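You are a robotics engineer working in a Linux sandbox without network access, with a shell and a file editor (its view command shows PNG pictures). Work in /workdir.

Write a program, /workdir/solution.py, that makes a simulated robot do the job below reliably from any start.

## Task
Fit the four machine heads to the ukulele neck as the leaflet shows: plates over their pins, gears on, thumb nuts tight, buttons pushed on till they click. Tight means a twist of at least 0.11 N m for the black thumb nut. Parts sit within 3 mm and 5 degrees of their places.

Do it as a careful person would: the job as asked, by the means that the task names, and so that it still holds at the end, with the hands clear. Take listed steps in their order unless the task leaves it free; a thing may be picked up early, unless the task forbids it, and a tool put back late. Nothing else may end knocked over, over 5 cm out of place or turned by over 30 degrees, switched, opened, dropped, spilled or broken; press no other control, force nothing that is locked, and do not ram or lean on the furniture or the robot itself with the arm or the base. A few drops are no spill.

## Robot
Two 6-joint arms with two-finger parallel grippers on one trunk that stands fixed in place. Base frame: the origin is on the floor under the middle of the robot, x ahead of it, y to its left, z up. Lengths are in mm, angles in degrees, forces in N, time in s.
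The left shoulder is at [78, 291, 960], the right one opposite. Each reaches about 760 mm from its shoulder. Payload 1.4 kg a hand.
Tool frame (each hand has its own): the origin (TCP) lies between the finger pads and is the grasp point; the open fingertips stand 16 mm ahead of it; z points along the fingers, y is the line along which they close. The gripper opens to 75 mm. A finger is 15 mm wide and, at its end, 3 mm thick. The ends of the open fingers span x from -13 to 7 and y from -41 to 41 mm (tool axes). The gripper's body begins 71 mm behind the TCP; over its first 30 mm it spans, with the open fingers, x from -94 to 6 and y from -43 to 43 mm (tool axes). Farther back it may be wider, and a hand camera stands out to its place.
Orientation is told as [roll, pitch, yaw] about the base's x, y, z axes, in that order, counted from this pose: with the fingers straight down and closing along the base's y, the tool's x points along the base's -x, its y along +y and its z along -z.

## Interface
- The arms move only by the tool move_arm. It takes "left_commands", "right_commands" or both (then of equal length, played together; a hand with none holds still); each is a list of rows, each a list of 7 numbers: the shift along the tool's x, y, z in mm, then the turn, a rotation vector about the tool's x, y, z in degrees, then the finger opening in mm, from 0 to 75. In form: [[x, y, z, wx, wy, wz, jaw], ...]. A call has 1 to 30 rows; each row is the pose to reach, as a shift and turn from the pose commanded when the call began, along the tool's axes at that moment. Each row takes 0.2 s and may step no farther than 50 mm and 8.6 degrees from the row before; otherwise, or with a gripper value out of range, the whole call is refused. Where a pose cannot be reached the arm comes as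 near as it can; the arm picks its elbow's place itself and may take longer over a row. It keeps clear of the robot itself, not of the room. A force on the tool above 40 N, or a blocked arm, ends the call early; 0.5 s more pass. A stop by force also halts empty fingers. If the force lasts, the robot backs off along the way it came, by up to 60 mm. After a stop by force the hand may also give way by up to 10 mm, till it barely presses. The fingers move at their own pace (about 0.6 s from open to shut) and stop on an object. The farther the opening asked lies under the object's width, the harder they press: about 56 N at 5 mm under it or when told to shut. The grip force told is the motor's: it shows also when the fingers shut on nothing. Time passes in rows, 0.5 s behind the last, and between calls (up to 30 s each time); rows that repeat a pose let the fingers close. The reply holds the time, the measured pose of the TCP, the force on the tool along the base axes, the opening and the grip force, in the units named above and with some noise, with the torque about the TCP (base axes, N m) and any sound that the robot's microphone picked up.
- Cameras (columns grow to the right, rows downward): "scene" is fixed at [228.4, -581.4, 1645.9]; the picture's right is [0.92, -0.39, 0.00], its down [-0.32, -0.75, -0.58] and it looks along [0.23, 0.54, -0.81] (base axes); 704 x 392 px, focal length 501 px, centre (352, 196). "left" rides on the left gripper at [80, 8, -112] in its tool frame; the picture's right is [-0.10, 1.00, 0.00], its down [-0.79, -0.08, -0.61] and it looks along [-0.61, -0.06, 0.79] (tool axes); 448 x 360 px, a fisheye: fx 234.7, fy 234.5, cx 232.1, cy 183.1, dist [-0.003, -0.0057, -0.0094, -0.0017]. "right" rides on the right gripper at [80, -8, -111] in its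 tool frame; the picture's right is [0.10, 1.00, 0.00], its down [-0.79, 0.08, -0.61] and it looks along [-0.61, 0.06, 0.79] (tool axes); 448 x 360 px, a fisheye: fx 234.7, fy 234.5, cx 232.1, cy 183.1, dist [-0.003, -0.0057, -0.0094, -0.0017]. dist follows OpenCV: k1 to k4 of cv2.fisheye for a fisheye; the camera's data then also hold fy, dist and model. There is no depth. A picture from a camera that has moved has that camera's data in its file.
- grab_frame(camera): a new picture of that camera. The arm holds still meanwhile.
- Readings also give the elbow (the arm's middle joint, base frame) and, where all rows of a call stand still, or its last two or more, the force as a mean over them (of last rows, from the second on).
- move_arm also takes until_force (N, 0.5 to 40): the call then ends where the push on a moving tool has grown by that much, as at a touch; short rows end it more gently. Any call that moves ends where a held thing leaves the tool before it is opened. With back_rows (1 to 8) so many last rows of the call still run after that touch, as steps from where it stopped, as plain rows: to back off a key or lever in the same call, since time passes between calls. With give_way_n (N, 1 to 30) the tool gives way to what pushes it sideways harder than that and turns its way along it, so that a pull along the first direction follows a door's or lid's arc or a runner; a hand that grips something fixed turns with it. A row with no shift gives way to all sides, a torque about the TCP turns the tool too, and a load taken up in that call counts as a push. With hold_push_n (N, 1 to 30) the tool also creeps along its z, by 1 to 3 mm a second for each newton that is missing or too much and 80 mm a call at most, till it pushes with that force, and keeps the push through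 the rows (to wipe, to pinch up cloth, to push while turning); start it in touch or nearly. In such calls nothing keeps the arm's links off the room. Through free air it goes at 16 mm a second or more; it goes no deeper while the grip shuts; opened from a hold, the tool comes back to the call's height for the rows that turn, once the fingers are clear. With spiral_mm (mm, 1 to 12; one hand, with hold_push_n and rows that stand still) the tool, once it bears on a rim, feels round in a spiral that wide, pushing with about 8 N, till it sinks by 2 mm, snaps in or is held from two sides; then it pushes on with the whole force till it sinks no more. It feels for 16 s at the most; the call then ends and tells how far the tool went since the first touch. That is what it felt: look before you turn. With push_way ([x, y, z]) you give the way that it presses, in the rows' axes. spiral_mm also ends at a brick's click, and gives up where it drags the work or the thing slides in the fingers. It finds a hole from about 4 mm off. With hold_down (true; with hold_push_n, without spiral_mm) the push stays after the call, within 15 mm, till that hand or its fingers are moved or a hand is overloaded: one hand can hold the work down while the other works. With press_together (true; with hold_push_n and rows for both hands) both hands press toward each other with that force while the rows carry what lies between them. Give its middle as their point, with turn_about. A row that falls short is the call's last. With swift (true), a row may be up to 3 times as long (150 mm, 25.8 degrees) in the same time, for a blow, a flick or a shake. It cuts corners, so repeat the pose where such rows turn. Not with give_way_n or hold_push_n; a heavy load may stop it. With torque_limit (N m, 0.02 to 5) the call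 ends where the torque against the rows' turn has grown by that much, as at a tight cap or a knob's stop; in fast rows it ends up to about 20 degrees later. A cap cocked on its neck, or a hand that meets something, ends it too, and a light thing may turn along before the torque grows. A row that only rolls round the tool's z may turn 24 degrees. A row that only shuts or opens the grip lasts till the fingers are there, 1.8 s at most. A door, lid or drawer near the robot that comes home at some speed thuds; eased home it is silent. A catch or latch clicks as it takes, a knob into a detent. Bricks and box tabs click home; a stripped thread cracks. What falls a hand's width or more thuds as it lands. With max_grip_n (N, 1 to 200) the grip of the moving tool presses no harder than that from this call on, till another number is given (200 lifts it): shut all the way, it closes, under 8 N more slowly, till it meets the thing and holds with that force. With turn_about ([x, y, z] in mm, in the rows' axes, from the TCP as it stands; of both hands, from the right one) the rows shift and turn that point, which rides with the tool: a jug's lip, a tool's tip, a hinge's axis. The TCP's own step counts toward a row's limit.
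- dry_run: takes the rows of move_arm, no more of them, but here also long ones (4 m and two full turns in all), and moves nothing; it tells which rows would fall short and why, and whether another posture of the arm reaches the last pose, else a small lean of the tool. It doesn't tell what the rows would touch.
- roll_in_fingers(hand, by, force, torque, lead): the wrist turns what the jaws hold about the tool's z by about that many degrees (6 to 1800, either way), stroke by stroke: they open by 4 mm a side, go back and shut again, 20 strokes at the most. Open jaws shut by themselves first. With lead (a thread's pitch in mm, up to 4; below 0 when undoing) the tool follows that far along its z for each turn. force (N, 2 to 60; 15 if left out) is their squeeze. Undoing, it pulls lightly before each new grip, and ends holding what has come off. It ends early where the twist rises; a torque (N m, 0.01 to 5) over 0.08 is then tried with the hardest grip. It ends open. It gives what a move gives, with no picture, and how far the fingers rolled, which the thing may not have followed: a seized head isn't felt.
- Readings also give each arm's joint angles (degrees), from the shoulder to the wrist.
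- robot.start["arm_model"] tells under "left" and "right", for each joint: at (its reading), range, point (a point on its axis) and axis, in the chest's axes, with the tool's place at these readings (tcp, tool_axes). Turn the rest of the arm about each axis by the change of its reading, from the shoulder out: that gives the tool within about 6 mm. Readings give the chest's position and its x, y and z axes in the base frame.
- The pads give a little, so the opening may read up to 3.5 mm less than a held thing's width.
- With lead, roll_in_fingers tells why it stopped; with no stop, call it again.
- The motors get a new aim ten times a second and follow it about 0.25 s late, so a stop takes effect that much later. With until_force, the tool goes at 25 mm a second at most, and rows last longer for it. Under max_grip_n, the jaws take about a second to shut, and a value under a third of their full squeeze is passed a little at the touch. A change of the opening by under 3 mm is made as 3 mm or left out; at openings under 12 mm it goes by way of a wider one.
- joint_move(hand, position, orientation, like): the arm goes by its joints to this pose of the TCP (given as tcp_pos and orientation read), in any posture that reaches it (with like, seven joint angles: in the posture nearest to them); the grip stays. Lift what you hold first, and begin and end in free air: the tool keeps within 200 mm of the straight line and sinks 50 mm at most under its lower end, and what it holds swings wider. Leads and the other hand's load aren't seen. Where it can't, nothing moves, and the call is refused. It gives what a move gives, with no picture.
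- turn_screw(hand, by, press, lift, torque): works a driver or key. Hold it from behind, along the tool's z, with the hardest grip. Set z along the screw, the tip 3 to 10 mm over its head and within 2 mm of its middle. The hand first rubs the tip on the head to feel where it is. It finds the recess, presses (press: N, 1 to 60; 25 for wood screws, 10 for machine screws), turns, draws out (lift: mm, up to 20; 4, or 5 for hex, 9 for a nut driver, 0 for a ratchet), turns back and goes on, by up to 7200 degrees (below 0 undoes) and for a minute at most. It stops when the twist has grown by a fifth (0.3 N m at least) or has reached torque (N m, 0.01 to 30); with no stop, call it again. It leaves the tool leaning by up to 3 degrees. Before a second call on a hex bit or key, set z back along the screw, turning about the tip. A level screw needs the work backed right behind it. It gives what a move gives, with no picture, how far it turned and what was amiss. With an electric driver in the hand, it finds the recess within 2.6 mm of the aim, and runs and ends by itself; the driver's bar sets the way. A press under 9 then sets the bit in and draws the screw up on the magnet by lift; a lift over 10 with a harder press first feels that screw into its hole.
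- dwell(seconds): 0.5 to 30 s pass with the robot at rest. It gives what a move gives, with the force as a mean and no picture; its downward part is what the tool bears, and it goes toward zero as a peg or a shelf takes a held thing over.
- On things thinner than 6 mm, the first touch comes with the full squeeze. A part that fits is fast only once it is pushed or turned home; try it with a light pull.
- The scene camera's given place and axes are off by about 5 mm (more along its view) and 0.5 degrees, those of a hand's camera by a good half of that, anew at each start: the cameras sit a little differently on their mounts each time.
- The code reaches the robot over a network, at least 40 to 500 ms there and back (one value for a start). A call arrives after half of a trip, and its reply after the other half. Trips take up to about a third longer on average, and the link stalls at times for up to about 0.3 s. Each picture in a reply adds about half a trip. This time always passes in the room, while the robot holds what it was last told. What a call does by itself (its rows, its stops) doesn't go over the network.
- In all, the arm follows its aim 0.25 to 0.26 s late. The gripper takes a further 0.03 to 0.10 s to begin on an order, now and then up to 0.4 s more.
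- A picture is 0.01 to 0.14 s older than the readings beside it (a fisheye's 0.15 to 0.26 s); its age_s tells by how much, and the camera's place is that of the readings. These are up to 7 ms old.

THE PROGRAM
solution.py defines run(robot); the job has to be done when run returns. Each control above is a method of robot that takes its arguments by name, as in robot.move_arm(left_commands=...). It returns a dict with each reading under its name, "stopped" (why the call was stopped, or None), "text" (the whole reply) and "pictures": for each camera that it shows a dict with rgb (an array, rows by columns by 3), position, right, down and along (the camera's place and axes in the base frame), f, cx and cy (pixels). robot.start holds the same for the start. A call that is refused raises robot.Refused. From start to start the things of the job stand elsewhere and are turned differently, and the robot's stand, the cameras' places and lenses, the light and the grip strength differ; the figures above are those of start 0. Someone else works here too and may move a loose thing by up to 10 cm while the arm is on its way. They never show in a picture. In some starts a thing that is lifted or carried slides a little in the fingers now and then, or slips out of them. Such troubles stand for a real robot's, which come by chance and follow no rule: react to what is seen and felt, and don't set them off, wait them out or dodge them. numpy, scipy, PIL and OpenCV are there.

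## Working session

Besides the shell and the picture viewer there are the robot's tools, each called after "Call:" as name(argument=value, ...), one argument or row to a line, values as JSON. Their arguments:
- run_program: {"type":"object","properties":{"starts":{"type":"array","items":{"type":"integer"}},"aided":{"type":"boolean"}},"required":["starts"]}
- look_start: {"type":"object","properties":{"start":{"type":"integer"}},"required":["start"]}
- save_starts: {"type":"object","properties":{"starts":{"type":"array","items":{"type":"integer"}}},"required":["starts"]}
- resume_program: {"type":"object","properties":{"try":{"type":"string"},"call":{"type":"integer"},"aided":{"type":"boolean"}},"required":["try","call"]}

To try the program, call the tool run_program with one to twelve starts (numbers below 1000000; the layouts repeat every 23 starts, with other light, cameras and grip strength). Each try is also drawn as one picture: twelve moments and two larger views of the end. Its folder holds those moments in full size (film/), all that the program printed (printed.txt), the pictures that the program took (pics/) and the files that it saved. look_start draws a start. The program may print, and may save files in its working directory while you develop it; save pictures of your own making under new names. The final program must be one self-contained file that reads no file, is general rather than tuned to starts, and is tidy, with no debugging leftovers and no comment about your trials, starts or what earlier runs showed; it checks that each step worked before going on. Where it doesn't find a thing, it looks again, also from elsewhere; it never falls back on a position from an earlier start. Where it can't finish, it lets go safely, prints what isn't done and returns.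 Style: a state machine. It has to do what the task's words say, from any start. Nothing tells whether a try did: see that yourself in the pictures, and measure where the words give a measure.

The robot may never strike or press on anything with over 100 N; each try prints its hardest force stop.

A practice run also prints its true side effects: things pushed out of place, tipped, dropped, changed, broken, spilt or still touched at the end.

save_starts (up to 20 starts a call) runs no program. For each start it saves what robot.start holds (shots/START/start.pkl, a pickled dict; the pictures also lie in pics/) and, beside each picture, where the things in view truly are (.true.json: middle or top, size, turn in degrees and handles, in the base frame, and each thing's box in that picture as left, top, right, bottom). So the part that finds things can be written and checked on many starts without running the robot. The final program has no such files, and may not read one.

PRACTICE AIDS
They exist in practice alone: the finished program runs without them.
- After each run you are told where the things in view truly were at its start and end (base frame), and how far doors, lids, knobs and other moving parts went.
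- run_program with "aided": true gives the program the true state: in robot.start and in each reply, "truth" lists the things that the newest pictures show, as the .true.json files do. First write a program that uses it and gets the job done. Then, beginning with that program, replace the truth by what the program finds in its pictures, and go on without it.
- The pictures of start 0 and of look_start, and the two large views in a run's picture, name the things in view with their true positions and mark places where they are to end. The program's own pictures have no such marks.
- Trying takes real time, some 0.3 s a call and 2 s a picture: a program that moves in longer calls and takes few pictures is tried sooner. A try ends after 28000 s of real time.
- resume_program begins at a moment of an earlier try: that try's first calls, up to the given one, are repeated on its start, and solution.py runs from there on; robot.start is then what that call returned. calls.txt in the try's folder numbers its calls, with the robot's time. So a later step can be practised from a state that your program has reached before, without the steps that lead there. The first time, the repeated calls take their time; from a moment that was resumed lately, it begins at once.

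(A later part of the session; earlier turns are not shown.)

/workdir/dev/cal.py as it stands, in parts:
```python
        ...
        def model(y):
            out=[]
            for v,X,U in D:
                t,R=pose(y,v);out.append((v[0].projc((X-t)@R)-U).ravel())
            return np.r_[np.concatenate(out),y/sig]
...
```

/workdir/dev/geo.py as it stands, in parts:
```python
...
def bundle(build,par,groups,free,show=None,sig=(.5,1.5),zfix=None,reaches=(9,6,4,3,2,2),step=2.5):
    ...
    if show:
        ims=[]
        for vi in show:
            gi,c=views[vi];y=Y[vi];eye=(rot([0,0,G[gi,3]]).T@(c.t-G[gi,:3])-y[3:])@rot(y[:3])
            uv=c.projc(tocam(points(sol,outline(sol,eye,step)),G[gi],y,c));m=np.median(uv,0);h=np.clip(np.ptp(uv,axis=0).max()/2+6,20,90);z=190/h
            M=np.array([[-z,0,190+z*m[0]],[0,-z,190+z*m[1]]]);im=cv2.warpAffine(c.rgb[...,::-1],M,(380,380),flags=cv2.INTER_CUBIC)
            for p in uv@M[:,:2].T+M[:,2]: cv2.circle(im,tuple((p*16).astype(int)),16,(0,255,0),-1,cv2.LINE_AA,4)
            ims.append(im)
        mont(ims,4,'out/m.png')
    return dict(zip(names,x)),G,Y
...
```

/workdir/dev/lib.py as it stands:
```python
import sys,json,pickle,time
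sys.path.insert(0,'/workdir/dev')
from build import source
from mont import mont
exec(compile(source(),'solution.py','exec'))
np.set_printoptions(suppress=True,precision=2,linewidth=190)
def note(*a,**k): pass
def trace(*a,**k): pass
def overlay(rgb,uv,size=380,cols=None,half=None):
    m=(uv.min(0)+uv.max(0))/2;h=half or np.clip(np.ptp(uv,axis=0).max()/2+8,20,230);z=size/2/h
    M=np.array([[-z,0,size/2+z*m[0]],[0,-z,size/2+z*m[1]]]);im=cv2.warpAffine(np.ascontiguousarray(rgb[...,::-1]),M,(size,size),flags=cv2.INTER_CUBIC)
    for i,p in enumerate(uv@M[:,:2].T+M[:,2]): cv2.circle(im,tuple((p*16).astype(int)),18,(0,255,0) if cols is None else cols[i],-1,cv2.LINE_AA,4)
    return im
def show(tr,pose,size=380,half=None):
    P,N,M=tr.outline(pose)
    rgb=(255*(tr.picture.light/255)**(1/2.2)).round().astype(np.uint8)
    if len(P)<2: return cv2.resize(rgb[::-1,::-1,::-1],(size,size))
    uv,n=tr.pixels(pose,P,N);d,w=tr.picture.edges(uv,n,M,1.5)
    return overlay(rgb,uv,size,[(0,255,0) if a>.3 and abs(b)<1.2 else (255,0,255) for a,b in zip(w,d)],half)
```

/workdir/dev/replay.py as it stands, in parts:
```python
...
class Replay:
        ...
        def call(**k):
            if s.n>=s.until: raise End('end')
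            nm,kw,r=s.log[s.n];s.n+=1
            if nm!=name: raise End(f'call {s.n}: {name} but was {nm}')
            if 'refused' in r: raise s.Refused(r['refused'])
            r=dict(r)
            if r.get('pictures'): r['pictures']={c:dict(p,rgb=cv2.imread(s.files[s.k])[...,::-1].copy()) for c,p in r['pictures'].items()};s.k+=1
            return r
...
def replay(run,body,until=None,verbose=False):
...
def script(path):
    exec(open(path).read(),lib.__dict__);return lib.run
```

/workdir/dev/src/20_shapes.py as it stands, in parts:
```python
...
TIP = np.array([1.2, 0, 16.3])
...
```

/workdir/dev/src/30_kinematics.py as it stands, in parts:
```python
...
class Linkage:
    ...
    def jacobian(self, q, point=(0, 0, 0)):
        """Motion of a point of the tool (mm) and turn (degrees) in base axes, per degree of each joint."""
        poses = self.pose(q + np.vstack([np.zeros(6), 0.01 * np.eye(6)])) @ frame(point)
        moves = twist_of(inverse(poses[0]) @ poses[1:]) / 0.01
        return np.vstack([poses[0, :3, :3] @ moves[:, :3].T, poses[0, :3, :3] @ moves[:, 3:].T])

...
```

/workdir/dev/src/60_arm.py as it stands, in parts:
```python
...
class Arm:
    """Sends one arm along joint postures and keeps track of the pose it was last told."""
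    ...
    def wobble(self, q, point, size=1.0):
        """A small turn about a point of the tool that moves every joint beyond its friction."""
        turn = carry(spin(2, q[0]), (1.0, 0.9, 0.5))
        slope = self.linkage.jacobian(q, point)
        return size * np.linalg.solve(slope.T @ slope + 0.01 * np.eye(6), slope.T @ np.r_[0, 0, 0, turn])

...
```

```bash
cd /workdir && awk '/PLAN/{f=1} f' $(ls -d runs/* | tail -1)/notes.txt | cut -c1-170 | head -150
```

```text
[55 t=163] PLAN plate 0 [ 318.72 -341.37  742.28] right 0.0 10.0 True 4.8 [424.3   -7.69 785.03] -0.14
[57 t=196]   see plate ok sup 0.79 n 135 sur 1.2 [ 3.79 -0.04  0.45  0.17  0.2  -0.15]
[59 t=200]   see plate ok sup 0.84 n 147 sur 1.1 [-0.32  0.04  0.78  0.09  0.12 -0.04]
[60 t=205] touch -0.69
[61 t=208] pick off [-0.16  0.43 -0.27 -0.11  0.01 -0.18]
[62 t=215] gap 6.1 57.8
[65 t=222]   see neck ok sup 0.88 n 176 sur 1.3 [ 1.24  0.34 -0.2   0.02 -0.15  0.1 ]
[65 t=222]   see plate ok sup 0.83 n 121 sur 0.8 [ 0.08  0.25 -0.11 -0.11  0.36 -0.09]
[65 t=222] line up True [-1.56 -0.09 11.64 -0.37  0.58 -0.09] [0.45 0.31 0.53 0.49 0.49 0.28]
[67 t=227]   see neck ok sup 0.89 n 167 sur 1.0 [-0.01 -0.34  0.27 -0.04  0.05 -0.08]
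[67 t=227]   see plate ok sup 0.80 n 122 sur 0.7 [-0.   -0.02  0.1  -0.01  0.21 -0.06]
[67 t=227] line up True [-0.46  0.06 -1.78 -0.03  0.3  -0.02] [0.39 0.25 0.45 0.39 0.39 0.22]
[69 t=230]   see neck ok sup 0.91 n 168 sur 0.9 [ 0.19 -0.16  0.11 -0.02 -0.02 -0.03]
[69 t=230]   see plate ok sup 0.79 n 124 sur 0.7 [-0.    0.    0.06 -0.1   0.1  -0.04]
[69 t=230] line up True [-0.77 -0.27 -0.73 -0.2   0.3  -0.14] [0.34 0.22 0.4  0.34 0.33 0.19]
[71 t=234]   see neck ok sup 0.87 n 167 sur 0.8 [-0.19  0.15 -0.11 -0.04  0.03 -0.  ]
[71 t=234]   see plate ok sup 0.73 n 124 sur 0.4 [-0.02 -0.02  0.05 -0.06  0.07 -0.02]
[71 t=234] line up True [-1.82 -0.55 -1.25 -0.23  0.34  0.05] [0.34 0.21 0.38 0.31 0.29 0.17]
[73 t=241] lower 14 0 [-0.65 -0.2  12.81 -0.13  0.04  0.06] [-0.1  0.7 -0.5]
[74 t=241]   see neck ok sup 0.83 n 167 sur 0.7 [-0.03  0.11  0.26 -0.02 -0.01  0.05]
[74 t=241]   see plate ok sup 0.76 n 112 sur 0.4 [-0.02 -0.01  0.   -0.01  0.08 -0.01]
[75 t=244] lower 5 0 [ 0.06 -0.05  5.39 -0.13 -0.09  0.01] [ 1.5  0.8 -0.6]
[76 t=244]   see neck ok sup 0.85 n 168 sur 0.7 [ 0.02 -0.19  0.15 -0.04 -0.01 -0.01]
[76 t=244]   see plate ok sup 0.73 n 117 sur 0.2 [ 0.01  0.   -0.01  0.    0.05  0.  ]
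[77 t=249] lower 0 4 [-0.17 -0.37  1.34 -0.05 -0.   -0.07] [-0.6  0.1  5.4]
[78 t=249]   see neck ok sup 0.83 n 165 sur 0.9 [-0.28 -0.2  -0.27 -0.06  0.04  0.  ]
[78 t=249]   see plate ok sup 0.64 n 118 sur 0.6 [ 0.08  0.05 -0.06  0.04 -0.03  0.02]
[78 t=249] end [ 0.16 -0.16  1.55  0.04 -0.07 -0.04]
[81 t=255]   see neck ok sup 0.91 n 172 sur 0.7 [-0.17  0.06  0.2   0.03  0.04  0.01]
[81 t=255]   see plate ok sup 0.76 n 80 sur 2.4 [ 0.76  0.45  0.37 -0.03  0.29  0.36]
[81 t=255] AFTER plate True [ 0.62  0.36  0.28 -0.04  0.27  0.38]
[81 t=255] PLAN plate 1 [ 326.3  -131.21  743.43] right 0.0 10.0 True 4.8 [422.79 -76.76 786.16] -0.39
[83 t=260]   see neck ok sup 0.90 n 62 sur 1.0 [-1.1   1.12  0.22  0.01  0.02  0.16]
[83 t=260]   see plate ok sup 0.86 n 138 sur 0.8 [-0.82 -0.64 -0.33  0.06  0.03 -0.11]
[85 t=264]   see neck ok sup 0.98 n 47 sur 0.7 [ 0.13  0.35  0.5   0.06 -0.07  0.02]
[85 t=264]   see plate ok sup 0.79 n 141 sur 1.0 [-0.17 -0.2  -0.21  0.02  0.03 -0.05]
[86 t=270] touch -0.04
[87 t=273] pick off [-0.03  0.33 -0.    0.11 -0.02 -0.06]
[88 t=275] gap 6.1 58.3
[91 t=281]   see neck ok sup 0.92 n 174 sur 0.7 [-0.31 -0.32 -0.03 -0.01  0.09  0.09]
[91 t=281]   see plate ok sup 0.80 n 123 sur 1.3 [ 0.15  0.3  -0.16 -0.6   0.52  0.04]
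[91 t=281] line up True [-1.21  0.14 10.88 -0.86  0.79 -0.  ] [0.43 0.35 0.53 0.49 0.45 0.28]
[93 t=285]   see neck ok sup 0.95 n 162 sur 1.0 [ 0.32 -0.45  0.32  0.03 -0.01 -0.07]
[93 t=285]   see plate ok sup 0.75 n 124 sur 0.6 [-0.03 -0.02 -0.02 -0.1   0.13 -0.08]
[93 t=285] line up True [-1.07  0.27 -2.69 -0.26  0.14  0.02] [0.38 0.31 0.46 0.39 0.36 0.22]
[95 t=288]   see neck ok sup 0.95 n 167 sur 0.8 [-0.02 -0.16  0.12  0.06  0.05 -0.04]
[95 t=288]   see plate ok sup 0.85 n 123 sur 0.6 [-0.01 -0.04 -0.02 -0.07  0.09  0.01]
[95 t=288] line up True [-0.52  0.03 -0.92 -0.18  0.18  0.07] [0.35 0.28 0.42 0.34 0.31 0.19]
[97 t=292]   see neck ok sup 0.95 n 165 sur 1.6 [-0.37  0.34  0.11  0.05  0.05  0.11]
[97 t=292]   see plate ok sup 0.81 n 123 sur 0.3 [ 0.   -0.02 -0.   -0.06  0.02 -0.01]
[97 t=292] line up True [-0.23  0.64 -1.3  -0.08 -0.04  0.12] [0.33 0.26 0.39 0.3  0.27 0.17]
[99 t=299] lower 14 0 [-0.42  0.09 12.82  0.03  0.07  0.05] [ 0.2  0.7 -1.2]
[100 t=299]   see neck ok sup 0.94 n 165 sur 0.9 [ 0.11 -0.4   0.08 -0.    0.01 -0.02]
[100 t=299]   see plate ok sup 0.73 n 109 sur 0.4 [-0.01  0.01 -0.02 -0.04 -0.01 -0.01]
[101 t=303] lower 5 0 [ 0.18  0.62  5.7  -0.   -0.14  0.06] [ 0.   0.2 -0.2]
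[102 t=303]   see neck ok sup 0.94 n 164 sur 0.6 [-0.19 -0.   -0.01  0.02  0.04 -0.03]
[102 t=303]   see plate ok sup 0.71 n 114 sur 0.4 [-0.03 -0.01 -0.    0.04  0.08 -0.03]
[103 t=308] lower 0 4 [ 0.28  0.04  0.86 -0.22 -0.14  0.09] [-0.3 -0.1  3.3]
[104 t=308]   see neck ok sup 0.92 n 161 sur 1.0 [-0.17 -0.42 -0.28 -0.06  0.04 -0.01]
[104 t=308]   see plate ok sup 0.62 n 100 sur 0.3 [ 0.04  0.03 -0.05  0.03 -0.01  0.02]
[104 t=308] end [ 0.49  0.45  1.04 -0.13 -0.2   0.11]
[107 t=314]   see neck ok sup 0.96 n 170 sur 0.3 [-0.08 -0.06 -0.01  0.01  0.04  0.01]
[107 t=314]   see plate ok sup 0.76 n 78 sur 2.3 [ 0.64  0.77  0.07 -0.17  0.05  0.21]
[107 t=314] AFTER plate True [ 0.49  0.55  0.14 -0.16  0.07  0.23]
[107 t=314] PLAN plate 2 [364.49 -52.2  743.22] left 180.0 -5.0 False 18.3 [447.75 122.   737.47] -165.0
[111 t=330]   see neck ok sup 0.74 n 151 sur 3.0 [ 0.2   0.56  0.99 -1.03  0.19  0.38]
[111 t=330]   see plate ok sup 0.84 n 93 sur 0.6 [-0.78  0.42 -0.18 -0.02 -0.07 -0.8 ]
[113 t=334]   see neck ok sup 0.61 n 136 sur 1.6 [-0.16 -0.25  0.08 -0.19  0.27  0.02]
[113 t=334]   see plate ok sup 0.82 n 77 sur 1.3 [ 0.13 -0.36 -0.01 -0.02  0.01 -0.21]
[114 t=339] touch -0.13
[115 t=343] pick off [ 0.6   0.52 -0.32 -0.11  0.12 -0.13]
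[116 t=345] gap 6.5 37.6
[120 t=358]   see neck ok sup 0.84 n 112 sur 1.5 [ 1.9  -0.4  -1.29  0.2   0.36  0.2 ]
[120 t=358]   see plate ok sup 0.79 n 107 sur 1.8 [-1.12  0.11  0.37  0.19 -0.19 -0.13]
[121 t=363] set down at 0.12 [0.3 0.9 3. ]
[123 t=369] PLAN plate 2 [459.8  126.45 743.45] left 180.0 10.0 True 5.12 [470.    -9.26 786.31] 179.47
[125 t=373]   see neck ok sup 0.78 n 114 sur 2.0 [ 2.13  0.08 -0.78  0.01  0.13  0.16]
[125 t=373]   see plate ok sup 0.84 n 129 sur 0.9 [-0.25 -0.17 -0.39  0.09 -0.16 -0.65]
[127 t=377]   see neck NO sup 0.42 n 93 sur 1.0 [ 0.58 -0.29 -0.15  0.03  0.05  0.01]
[127 t=377]   see plate ok sup 0.80 n 134 sur 1.2 [-0.25  0.09 -0.1   0.09 -0.18  0.29]
[128 t=382] touch 0.26
[129 t=385] pick off [-0.97  0.05 -0.58  0.04 -0.1  -0.22]
[130 t=387] gap 6.1 58.2
[133 t=394]   see neck ok sup 0.75 n 188 sur 0.7 [ 0.05 -0.55 -0.16 -0.01 -0.08  0.11]
[133 t=394]   see plate NO sup 0.31 n 101 sur 0.6 [ 0.31  0.    0.09  0.3  -0.04 -0.14]
[133 t=394] line up False [ 0.19 -1.49 11.34 -0.22 -0.34  0.06] [0.77 0.46 0.59 0.83 0.87 1.53]
[135 t=398]   see neck ok sup 0.69 n 186 sur 0.6 [-0.36  0.05 -0.03 -0.02  0.07  0.01]
[135 t=398]   see plate ok sup 0.51 n 99 sur 1.1 [-0.    0.37 -0.19 -0.25  0.3   0.18]
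[135 t=398] line up True [ 0.44  0.06 -0.07 -0.47  0.23  0.14] [0.42 0.25 0.5  0.72 0.78 0.71]
[136 t=402] lower 14 0 [ 0.54 -0.36 14.   -0.28 -0.1  -0.07] [-1.8  1.   0. ]
[137 t=402]   see neck ok sup 0.70 n 191 sur 0.7 [-0.13 -0.37 -0.08 -0.05  0.03  0.04]
[137 t=402]   see plate ok sup 0.48 n 85 sur 0.8 [-0.12  0.09 -0.02  0.05 -0.15 -0.19]
[138 t=406] lower 5 0 [-0.42 -0.18  3.08  0.03  0.11  0.1 ] [-0.7  0.  -0.5]
[139 t=406]   see neck ok sup 0.67 n 205 sur 0.5 [ 0.    0.16 -0.03 -0.02  0.02  0.01]
[139 t=406]   see plate ok sup 0.49 n 91 sur 0.6 [-0.07  0.01 -0.04 -0.07 -0.13  0.14]
[140 t=410] lower 0 4 [-0.97 -0.7   1.29 -0.03  0.35  0.04] [ 1.3 -1.1  5. ]
[141 t=410]   see neck ok sup 0.65 n 201 sur 2.0 [ 0.42  0.55 -0.02  0.06 -0.04  0.05]
[141 t=410]   see plate* ok sup 0.55 n 75 sur 0.5 [ 0.05 -0.19 -0.15  1.16 -2.08 -0.51]
[141 t=410] end [-0.56 -0.38  1.12  1.19 -1.75 -0.51]
[144 t=416]   see neck ok sup 0.70 n 208 sur 0.4 [ 0.1  -0.1   0.06 -0.02  0.    0.06]
[144 t=416]   see plate NO sup 0.39 n 74 sur 1.0 [-0.32  0.06  0.23 -0.05  0.11  0.02]
[144 t=416] AFTER plate False [ 0. -0.  0.  0. -0.  0.]
[144 t=416] PLAN gear 0 [ 251.52 -150.34  741.62] left 255.0 10.0 True 4.6 [423.82  -8.91 788.28] 104.43
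[147 t=426]   see gear ok sup 0.87 n 47 sur 1.0 [-3.14 -0.79  0.46 -0.07  0.05 -0.07]
[149 t=429]   see gear ok sup 0.90 n 52 sur 0.3 [-0.27 -0.1   0.09 -0.02 -0.   -0.02]
[150 t=434] touch 1.67
[151 t=438] pick off [-0.25  0.61 -1.01 -0.14  0.04 -0.01]
[152 t=440] gap 23.0 57.4
[156 t=450]   see neck ok sup 0.78 n 182 sur 1.0 [ 0.75  0.32 -0.54  0.01 -0.06  0.06]
[156 t=450]   see gear ok sup 0.75 n 32 sur 0.9 [ 0.44 -0.07  0.26  0.   -0.02 -0.  ]
[156 t=450] line up True [-0.96 -0.45 14.3  -0.01 -0.03 -0.1 ] [0.51 0.32 0.57 0.81 0.81 0.28]
[158 t=454]   see neck ok sup 0.76 n 175 sur 0.8 [ 0.19  0.22  0.02 -0.02 -0.01  0.08]
[158 t=454]   see gear ok sup 0.73 n 33 sur 0.7 [ 0.1  -0.01  0.03 -0.15  0.18 -0.  ]
[158 t=454] line up True [ 0.35 -0.68  1.33 -0.15  0.16 -0.06] [0.49 0.27 0.55 0.79 0.78 0.27]
[160 t=458]   see neck ok sup 0.75 n 171 sur 1.8 [-0.57 -0.53 -0.2  -0.06  0.06 -0.01]
[160 t=458]   see gear ok sup 0.85 n 33 sur 0.4 [-0.08 -0.06  0.07 -0.03 -0.04  0.01]
[160 t=458] line up True [ 0.09 -0.02 -0.68 -0.13 -0.13 -0.11] [0.46 0.24 0.51 0.76 0.75 0.26]
[161 t=462] lower 12 0 [ 0.69  0.23 13.24 -0.03 -0.22  0.01] [ 0.2 -0.1  0.1]
[162 t=462]   see neck ok sup 0.76 n 168 sur 0.6 [ 0.07  0.03 -0.1  -0.02 -0.01  0.05]
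[162 t=462]   see gear ok sup 0.70 n 33 sur 0.2 [-0.   -0.02  0.01  0.01  0.03  0.  ]
[163 t=466] lower 6 3 [-0.31  0.3   3.72  0.07  0.11 -0.2 ] [-0.3  1.3  1.5]
[164 t=466]   see neck ok sup 0.76 n 169 sur 0.7 [-0.12  0.14 -0.17  0.05  0.02 -0.08]
[164 t=466]   see gear ok sup 0.62 n 32 sur 0.3 [-0.07 -0.02  0.06  0.06  0.01  0.  ]
[164 t=466] end [-0.29  0.14  3.91  0.09  0.1  -0.15]
[167 t=472]   see neck ok sup 0.81 n 169 sur 0.7 [ 0.43  0.25 -0.04 -0.02 -0.03  0.12]
[167 t=472]   see gear ok sup 0.84 n 25 sur 1.3 [ 0.42  0.18  0.28 -0.05 -0.   -0.02]
[167 t=472] AFTER gear True [ 0.36  0.14  0.19 -0.05 -0.01 -0.  ]
[167 t=472] PLAN gear 1 [316.08 178.18 741.68] left 30.0 15.0 True 5.7 [423.55 -76.97 788.3 ] -75.52
[169 t=478]   see neck ok sup 0.61 n 72 sur 0.6 [-0.16  0.29 -0.97  0.03  0.13 -0.01]
[169 t=478]   see gear ok sup 0.94 n 48 sur 0.6 [ 0.88 -0.24  0.42  0.05  0.07 -0.03]
[171 t=482]   see neck ok sup 0.83 n 41 sur 0.5 [ 0.09 -0.08 -0.28 -0.02  0.08 -0.01]
[171 t=482]   see gear ok sup 0.83 n 53 sur 0.6 [-0.41 -0.1   0.42  0.04  0.08  0.  ]
[172 t=487] touch -1.3
[173 t=490] pick off [-0.28  0.08  0.3  -0.07  0.01  0.08]
[174 t=492] gap 22.6 57.4
[177 t=500]   see neck ok sup 0.84 n 188 sur 0.8 [-0.58 -0.15  0.22 -0.05  0.08 -0.07]
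[177 t=500]   see gear ok sup 0.69 n 32 sur 0.3 [ 0.17  0.05  0.02  0.06  0.1  -0.01]
[177 t=500] line up True [ 0.1   1.26 11.64  0.21  0.28  0.04] [0.51 0.34 0.56 0.8  0.79 0.28]
[179 t=504]   see neck ok sup 0.79 n 180 sur 1.3 [ 0.4   0.27  0.42 -0.02 -0.04  0.06]
[179 t=504]   see gear ok sup 0.75 n 32 sur 0.1 [-0.02  0.03  0.01  0.04  0.03 -0.  ]
[179 t=504] line up True [ 0.74  0.51  1.43  0.04 -0.06  0.14] [0.48 0.28 0.52 0.77 0.74 0.27]
[181 t=508]   see neck ok sup 0.81 n 177 sur 1.0 [-0.34  0.17 -0.29  0.02  0.07 -0.03]
[181 t=508]   see gear ok sup 0.73 n 33 sur 0.3 [-0.04  0.   -0.01  0.02  0.01  0.  ]
[181 t=508] line up True [ 0.25  0.98  0.86  0.09 -0.11  0.06] [0.47 0.25 0.49 0.74 0.71 0.27]
[183 t=511]   see neck ok sup 0.82 n 176 sur 2.0 [-0.32 -0.41 -0.07 -0.06  0.03 -0.06]
[183 t=511]   see gear ok sup 0.70 n 33 sur 0.3 [-0.02 -0.04  0.01 -0.    0.03  0.  ]
[183 t=511] line up True [ 0.29  0.68  1.07  0.04 -0.05  0.08] [0.45 0.23 0.46 0.72 0.67 0.26]
[185 t=518] lower 12 0 [-0.62  0.41 12.28  0.03  0.08 -0.02] [-0.9  1.3  0.2]
[186 t=518]   see neck ok sup 0.80 n 170 sur 0.5 [ 0.16  0.13  0.06  0.01 -0.01 -0.03]
[186 t=518]   see gear ok sup 0.68 n 34 sur 0.4 [-0.08 -0.01  0.04  0.1  -0.02  0.01]
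```

```bash
cd /workdir && ls runs/015_start16/film runs/015_start16/pics | tr '\n' ' ' | cut -c1-900; awk '/^\[186/{f=1} f' runs/015_start16/notes.txt | cut -c1-170; cat > dev/v.py <<'E'
"python3 dev/v.py RUN SCRIPT call[:kind] ... -> overlays of sightings in out/m.png"
from replay import *
run,scr=sys.argv[1:3];want=[a.split(':') for a in sys.argv[3:]]
body=script(scr) if scr!='-' else lib.run
r,T=replay(run,body,until=max(int(w[0]) for w in want)+1);ims=[]
for w in want:
    for t in T:
        if t[0]==int(w[0]) and t[1]=='sight' and t[2].strip('*')==w[1]:
            im=show(t[3],t[4].pose,400,half=float(w[2]) if len(w)>2 else None);cv2.putText(im,f'{t[0]} {t[2]} {t[4].support:.2f}',(4,16),0,.55,(255,255,0),1);ims.append(im)
while len(ims)%4 and len(ims)>4: ims.append(0*ims[0])
cv2.imwrite('out/m.png',np.vstack([np.hstack(ims[i:i+4]) for i in range(0,len(ims),4)]))
E
python3 dev/v.py 015 dev/x_fit.py 71:plate 78:plate 81:plate 81:neck 133:plate 141:plate 144:plate 167:gear:50
```

```text
runs/015_start16/film: 00_0s.png 01_21s.png 02_51s.png 03_75s.png 04_102s.png 05_133s.png 06_163s.png 07_237s.png 08_303s.png 09_377s.png 10_472s.png 11_574s.png  runs/015_start16/pics: 000_left.json 000_left.png 000_right.json 000_right.png 000_scene.json 000_scene.png 003_left.json 003_left.png 005_right.json 005_right.png 009_left.json 009_left.png 012_right.json 012_right.png 016_right.json 016_right.png 019_right.json 019_right.png 022_right.json 022_right.png 026_left.json 026_left.png 029_left.json 029_left.png 031_left.json 031_left.png 035_left.json 035_left.png 039_left.json 039_left.png 042_left.json 042_left.png 045_left.json 045_left.png 048_left.json 048_left.png 051_left.json 051_left.png 054_left.json 054_left.png 058_right.json 058_right.png 062_right.json 062_right.png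 066_right.json 066_right.png 069_right.json 069_right.png 071_right.json 071_right.png 075_right.json 
[186 t=518]   see neck ok sup 0.80 n 170 sur 0.5 [ 0.16  0.13  0.06  0.01 -0.01 -0.03]
[186 t=518]   see gear ok sup 0.68 n 34 sur 0.4 [-0.08 -0.01  0.04  0.1  -0.02  0.01]
[187 t=522] lower 6 3 [ 0.2  -0.12  2.96  0.12  0.02 -0.2 ] [0.  0.4 2.1]
[188 t=522]   see neck ok sup 0.74 n 175 sur 1.1 [-0.15 -0.38  0.05 -0.02 -0.01 -0.02]
[188 t=522]   see gear ok sup 0.68 n 34 sur 0.4 [ 0.05  0.01 -0.02  0.24  0.01  0.01]
[188 t=522] end [ 0.1   0.23  2.87  0.35  0.05 -0.18]
[191 t=529]   see neck ok sup 0.75 n 175 sur 0.3 [-0.12  0.15 -0.02  0.02  0.03 -0.01]
[191 t=529]   see gear ok sup 0.80 n 30 sur 1.5 [ 0.36  0.35  0.37 -0.1  -0.02  0.03]
[191 t=529] AFTER gear True [ 0.3   0.31  0.2  -0.06 -0.02 -0.  ]
[191 t=529] PLAN nut 0 [389.65 142.52 742.57] left 0.0 10.0 True 4.6 [424.11  -8.96 796.16] -0.56
[193 t=535]   see neck ok sup 0.86 n 88 sur 0.7 [ 0.47  0.54 -0.47  0.11 -0.02  0.04]
[193 t=535]   see nut ok sup 1.00 n 39 sur 0.4 [ 0.24 -0.81 -0.16 -0.02 -0.    0.  ]
[195 t=538]   see neck ok sup 0.97 n 63 sur 1.0 [-0.5  -0.37  0.07  0.02  0.02 -0.1 ]
[195 t=538]   see nut ok sup 1.00 n 44 sur 0.4 [ 0.22 -0.08 -0.17 -0.02 -0.01  0.  ]
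[196 t=544] touch -0.31
[197 t=547] pick off [ 0.26  0.    0.76  0.11 -0.04 -0.04]
[198 t=549] gap 15.6 58.1
[201 t=555]   see neck ok sup 0.77 n 174 sur 0.4 [ 0.09 -0.02 -0.22 -0.02 -0.   -0.  ]
[201 t=555]   see nut ok sup 0.94 n 17 sur 0.3 [ 0.02  0.04 -0.09 -0.01  0.14 -0.  ]
[201 t=555] line up True [-0.49 -0.62 12.59 -0.07  0.27 -0.11] [0.51 0.33 0.55 0.82 0.84 0.27]
[203 t=560]   see neck ok sup 0.74 n 167 sur 1.3 [ 0.39 -0.02 -0.12 -0.06 -0.01  0.19]
[203 t=560]   see nut ok sup 1.00 n 17 sur 0.7 [ 0.2  -0.03 -0.06  0.04  0.12 -0.  ]
[203 t=560] line up True [-0.34  0.71  1.01  0.11  0.   -0.03] [0.47 0.28 0.5  0.82 0.83 0.26]
[205 t=563]   see neck ok sup 0.77 n 166 sur 1.6 [-0.07  0.37 -0.54  0.04  0.07  0.08]
[205 t=563]   see nut ok sup 1.00 n 17 sur 0.4 [ 0.08 -0.05 -0.11  0.03  0.09  0.  ]
[205 t=563] line up True [ 0.19 -0.15  0.52 -0.    0.14  0.01] [0.45 0.24 0.48 0.81 0.82 0.26]
[206 t=568] lower 7 3 [ 0.06 -0.27  8.   -0.03 -0.    0.01] [-1.1  0.8  1.4]
[207 t=568]   see neck ok sup 0.78 n 164 sur 1.0 [ 0.19  0.08  0.16 -0.04  0.01  0.08]
[207 t=568]   see nut ok sup 0.78 n 18 sur 0.4 [ 0.08  0.02 -0.1   0.    0.16 -0.  ]
[207 t=568] end [ 0.   -0.32  7.76 -0.01  0.16 -0.04]
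[210 t=573]   see neck ok sup 0.76 n 172 sur 1.0 [-0.26 -0.12 -0.15  0.02  0.   -0.12]
[210 t=573]   see nut ok sup 0.50 n 42 sur 1.3 [ 0.3  -0.39  0.19  0.1   0.03  0.  ]
[210 t=573] AFTER nut True [ 0.27 -0.3   0.12  0.08  0.03 -0.  ]
replay: end 168
```

View /workdir/out/m.png

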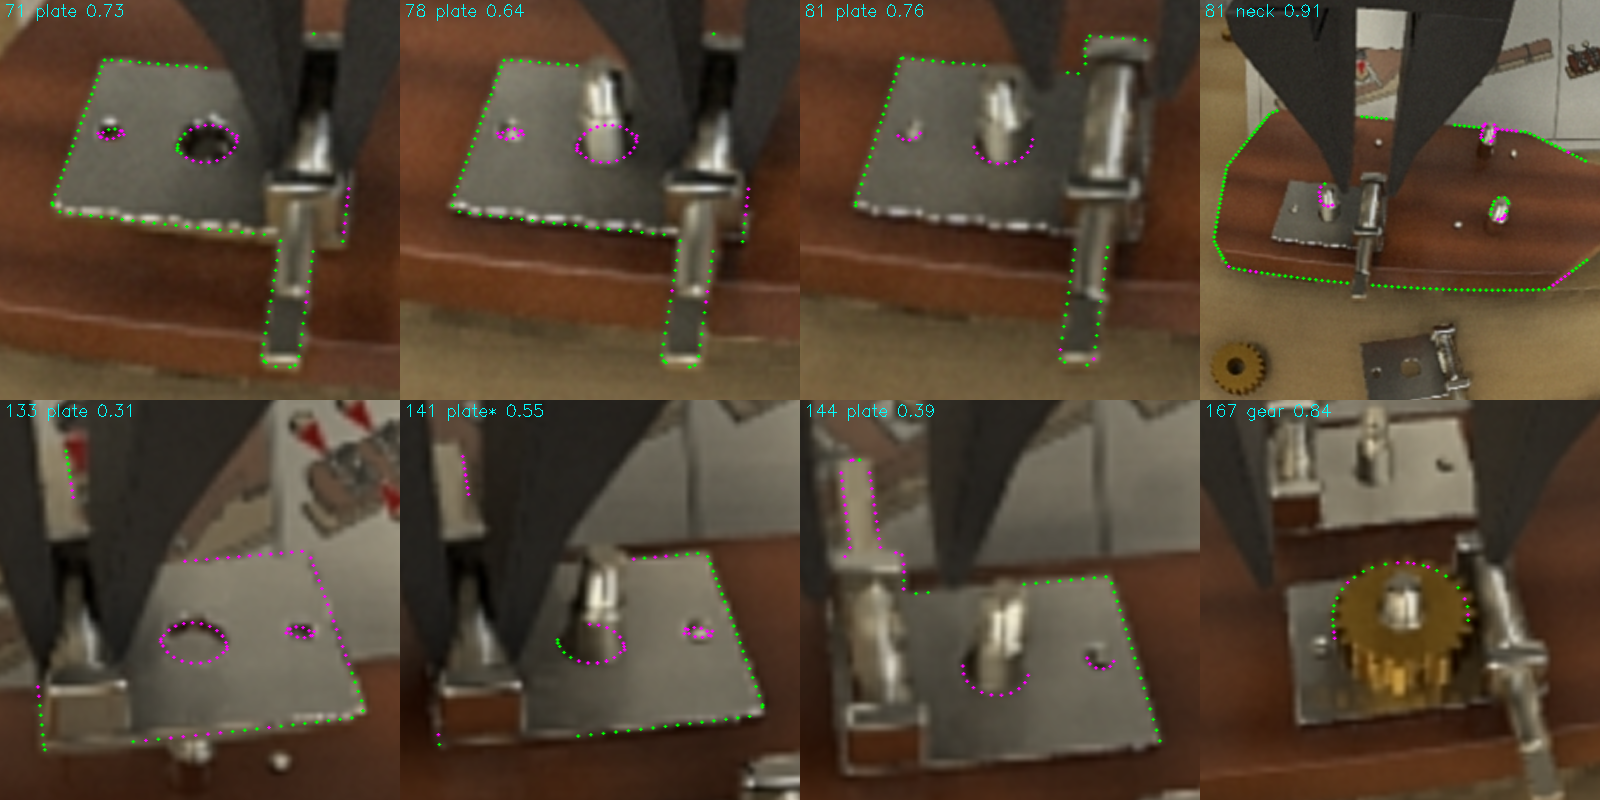

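```bash
cd /workdir
cat > dev/t4.py <<'E'
from replay import *
D=[]
g=Arm.glide;m=Arm.move
def spy(s,goal,point=TIP,force=(0,0,0),size=.9,step=3):
    q0=s.model.q;g(s,goal,point,force,size,step)
    if not np.any(force): D.append((s.wobble(s.model.q,point,size),s.model.lag,s.aimed_joints-q0,s.linkage.jacobian(s.model.q,TIP)[:3]@s.model.lag))
def spy2(s,postures,jaw=None,settle=False,step=36):
    q0=s.model.q;m(s,postures,jaw,settle,step)
    if settle: E.append((s.wobble(s.model.q,TIP,1),s.model.lag,s.aimed_joints-q0,s.linkage.jacobian(s.model.q,TIP)[:3]@s.model.lag))
E=[];Arm.glide=spy;Arm.move=spy2
r,T=replay('015',script('dev/x_fit.py'))
for D in (D,E):
  W,L,M,P=[np.array(x) for x in zip(*D)]
  print(len(W),'swing',W.mean(0),'+-',W.std(0));print('lag mean',L.mean(0),'sd',L.std(0));print('lag*sign(move)',(L*np.sign(M)).mean(0),'lag*sign(swing)',(L*np.sign(W)).mean(0));print('tip',P.mean(0),P.std(0))
  print(np.corrcoef(L.T))
  for j in range(6):
    a=np.abs(W[:,j]);o=np.argsort(a);print(j,[(a[k].mean().round(2).item(),np.sqrt((L[k,j]**2).mean()).round(2).item()) for k in np.array_split(o,4)])
E
python3 dev/t4.py; cat dev/x_servo.py
```

```text
39 swing [-0.37  0.88 -1.62  1.46 -0.99 -0.68] +- [0.06 0.19 0.43 0.23 0.04 0.08]
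lag mean [-0.03  0.   -0.02 -0.    0.    0.  ] sd [0.05 0.11 0.22 0.22 0.09 0.07]
lag*sign(move) [ 0.03  0.01 -0.02  0.01 -0.01  0.01] lag*sign(swing) [ 0.03  0.    0.02 -0.   -0.   -0.  ]
tip [ 0.11 -0.06  0.04] [0.57 0.36 0.98]
[[ 1.    0.06  0.05 -0.17  0.32 -0.14]
 [ 0.06  1.   -0.42  0.28  0.03  0.24]
 [ 0.05 -0.42  1.   -0.89  0.12  0.13]
 [-0.17  0.28 -0.89  1.   -0.2  -0.08]
 [ 0.32  0.03  0.12 -0.2   1.    0.17]
 [-0.14  0.24  0.13 -0.08  0.17  1.  ]]
0 [(0.32, 0.05), (0.34, 0.04), (0.37, 0.06), (0.44, 0.07)]
1 [(0.64, 0.08), (0.83, 0.09), (0.93, 0.15), (1.14, 0.12)]
2 [(1.12, 0.11), (1.43, 0.16), (1.76, 0.27), (2.25, 0.31)]
3 [(1.19, 0.2), (1.32, 0.15), (1.58, 0.22), (1.79, 0.31)]
4 [(0.95, 0.11), (0.98, 0.09), (1.0, 0.1), (1.04, 0.05)]
5 [(0.58, 0.08), (0.67, 0.06), (0.68, 0.07), (0.78, 0.09)]
45 swing [-0.5   0.92 -1.43  1.36 -1.11 -0.86] +- [0.2  0.28 0.6  0.38 0.17 0.16]
lag mean [-0.01 -0.02 -0.   -0.01 -0.01  0.  ] sd [0.07 0.15 0.19 0.17 0.08 0.1 ]
lag*sign(move) [ 0.02 -0.01 -0.03  0.    0.01 -0.01] lag*sign(swing) [ 0.01 -0.02  0.   -0.01  0.01 -0.  ]
tip [ 0.04 -0.01  0.16] [0.44 0.52 0.79]
[[ 1.    0.15 -0.11  0.17  0.37  0.41]
 [ 0.15  1.   -0.62  0.37  0.14  0.24]
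 [-0.11 -0.62  1.   -0.82 -0.16 -0.24]
 [ 0.17  0.37 -0.82  1.    0.2   0.28]
 [ 0.37  0.14 -0.16  0.2   1.    0.46]
 [ 0.41  0.24 -0.24  0.28  0.46  1.  ]]
0 [(0.35, 0.06), (0.39, 0.06), (0.49, 0.07), (0.81, 0.08)]
1 [(0.61, 0.12), (0.78, 0.15), (0.98, 0.16), (1.31, 0.18)]
2 [(0.82, 0.15), (1.11, 0.13), (1.58, 0.18), (2.28, 0.27)]
3 [(0.87, 0.11), (1.26, 0.18), (1.51, 0.18), (1.84, 0.18)]
4 [(0.92, 0.08), (1.07, 0.09), (1.11, 0.07), (1.33, 0.09)]
5 [(0.69, 0.08), (0.8, 0.07), (0.91, 0.09), (1.07, 0.15)]
def run(robot):
    a=Arm(robot,'right'); L=Arm(robot,'left'); log=[]
    L.go([280,400,980],toolR(0,0))
    def goq(qs,tag):
        rows=[]
        for q in qs:
            p,R=a.k.fk(q); rows.append([*map(float,a.cR.T@(p-a.cp)),*map(float,rotvec(a.cR.T@R)),40.])
        a.last=robot.move_arm(right_commands=rows); a.cp,a.cR=p,R
        log.append((tag,np.array(qs),{k:v for k,v in a.last.items() if k.startswith('right') or k in('t','stopped')}))
    rng=np.random.default_rng(1)
    for P,R in (([420,-60,880],toolR(10,20)),([330,-200,860],toolR(40,0))):
        a.go(P,R,hold=1); q0,_=a.k.ik(a.cp,a.cR,a.q())
        for d in np.r_[np.arange(0,1.21,.1),np.arange(1.1,-1.21,-.1),np.arange(-1.1,0.8,.1)]: goq([q0+d],'ramp')
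        for rep in range(3):
          for amp,n in ((1.,6),(1.,12),(.7,8),(.5,8)):
            goq([q0+rng.uniform(-1,1,6)],'off')
            goq([q0+amp*(1-i/n)*(-1)**i for i in range(n)]+[q0],('dith',amp,n))
        for i in range(25): goq([q0+rng.uniform(-1.1,1.1,6)]*(1+i%2),'rand')
        for i in range(3):
            goq([q0+.9],'rand'); 
            for k in range(3): goq([q0+.9]*3,'wait')
            goq([q0-.9],'rand'); 
            for k in range(3): goq([q0-.9]*3,'wait')
    pickle.dump((robot.start,log),open('log.pkl','wb'))
    print(a.last['text'])
```

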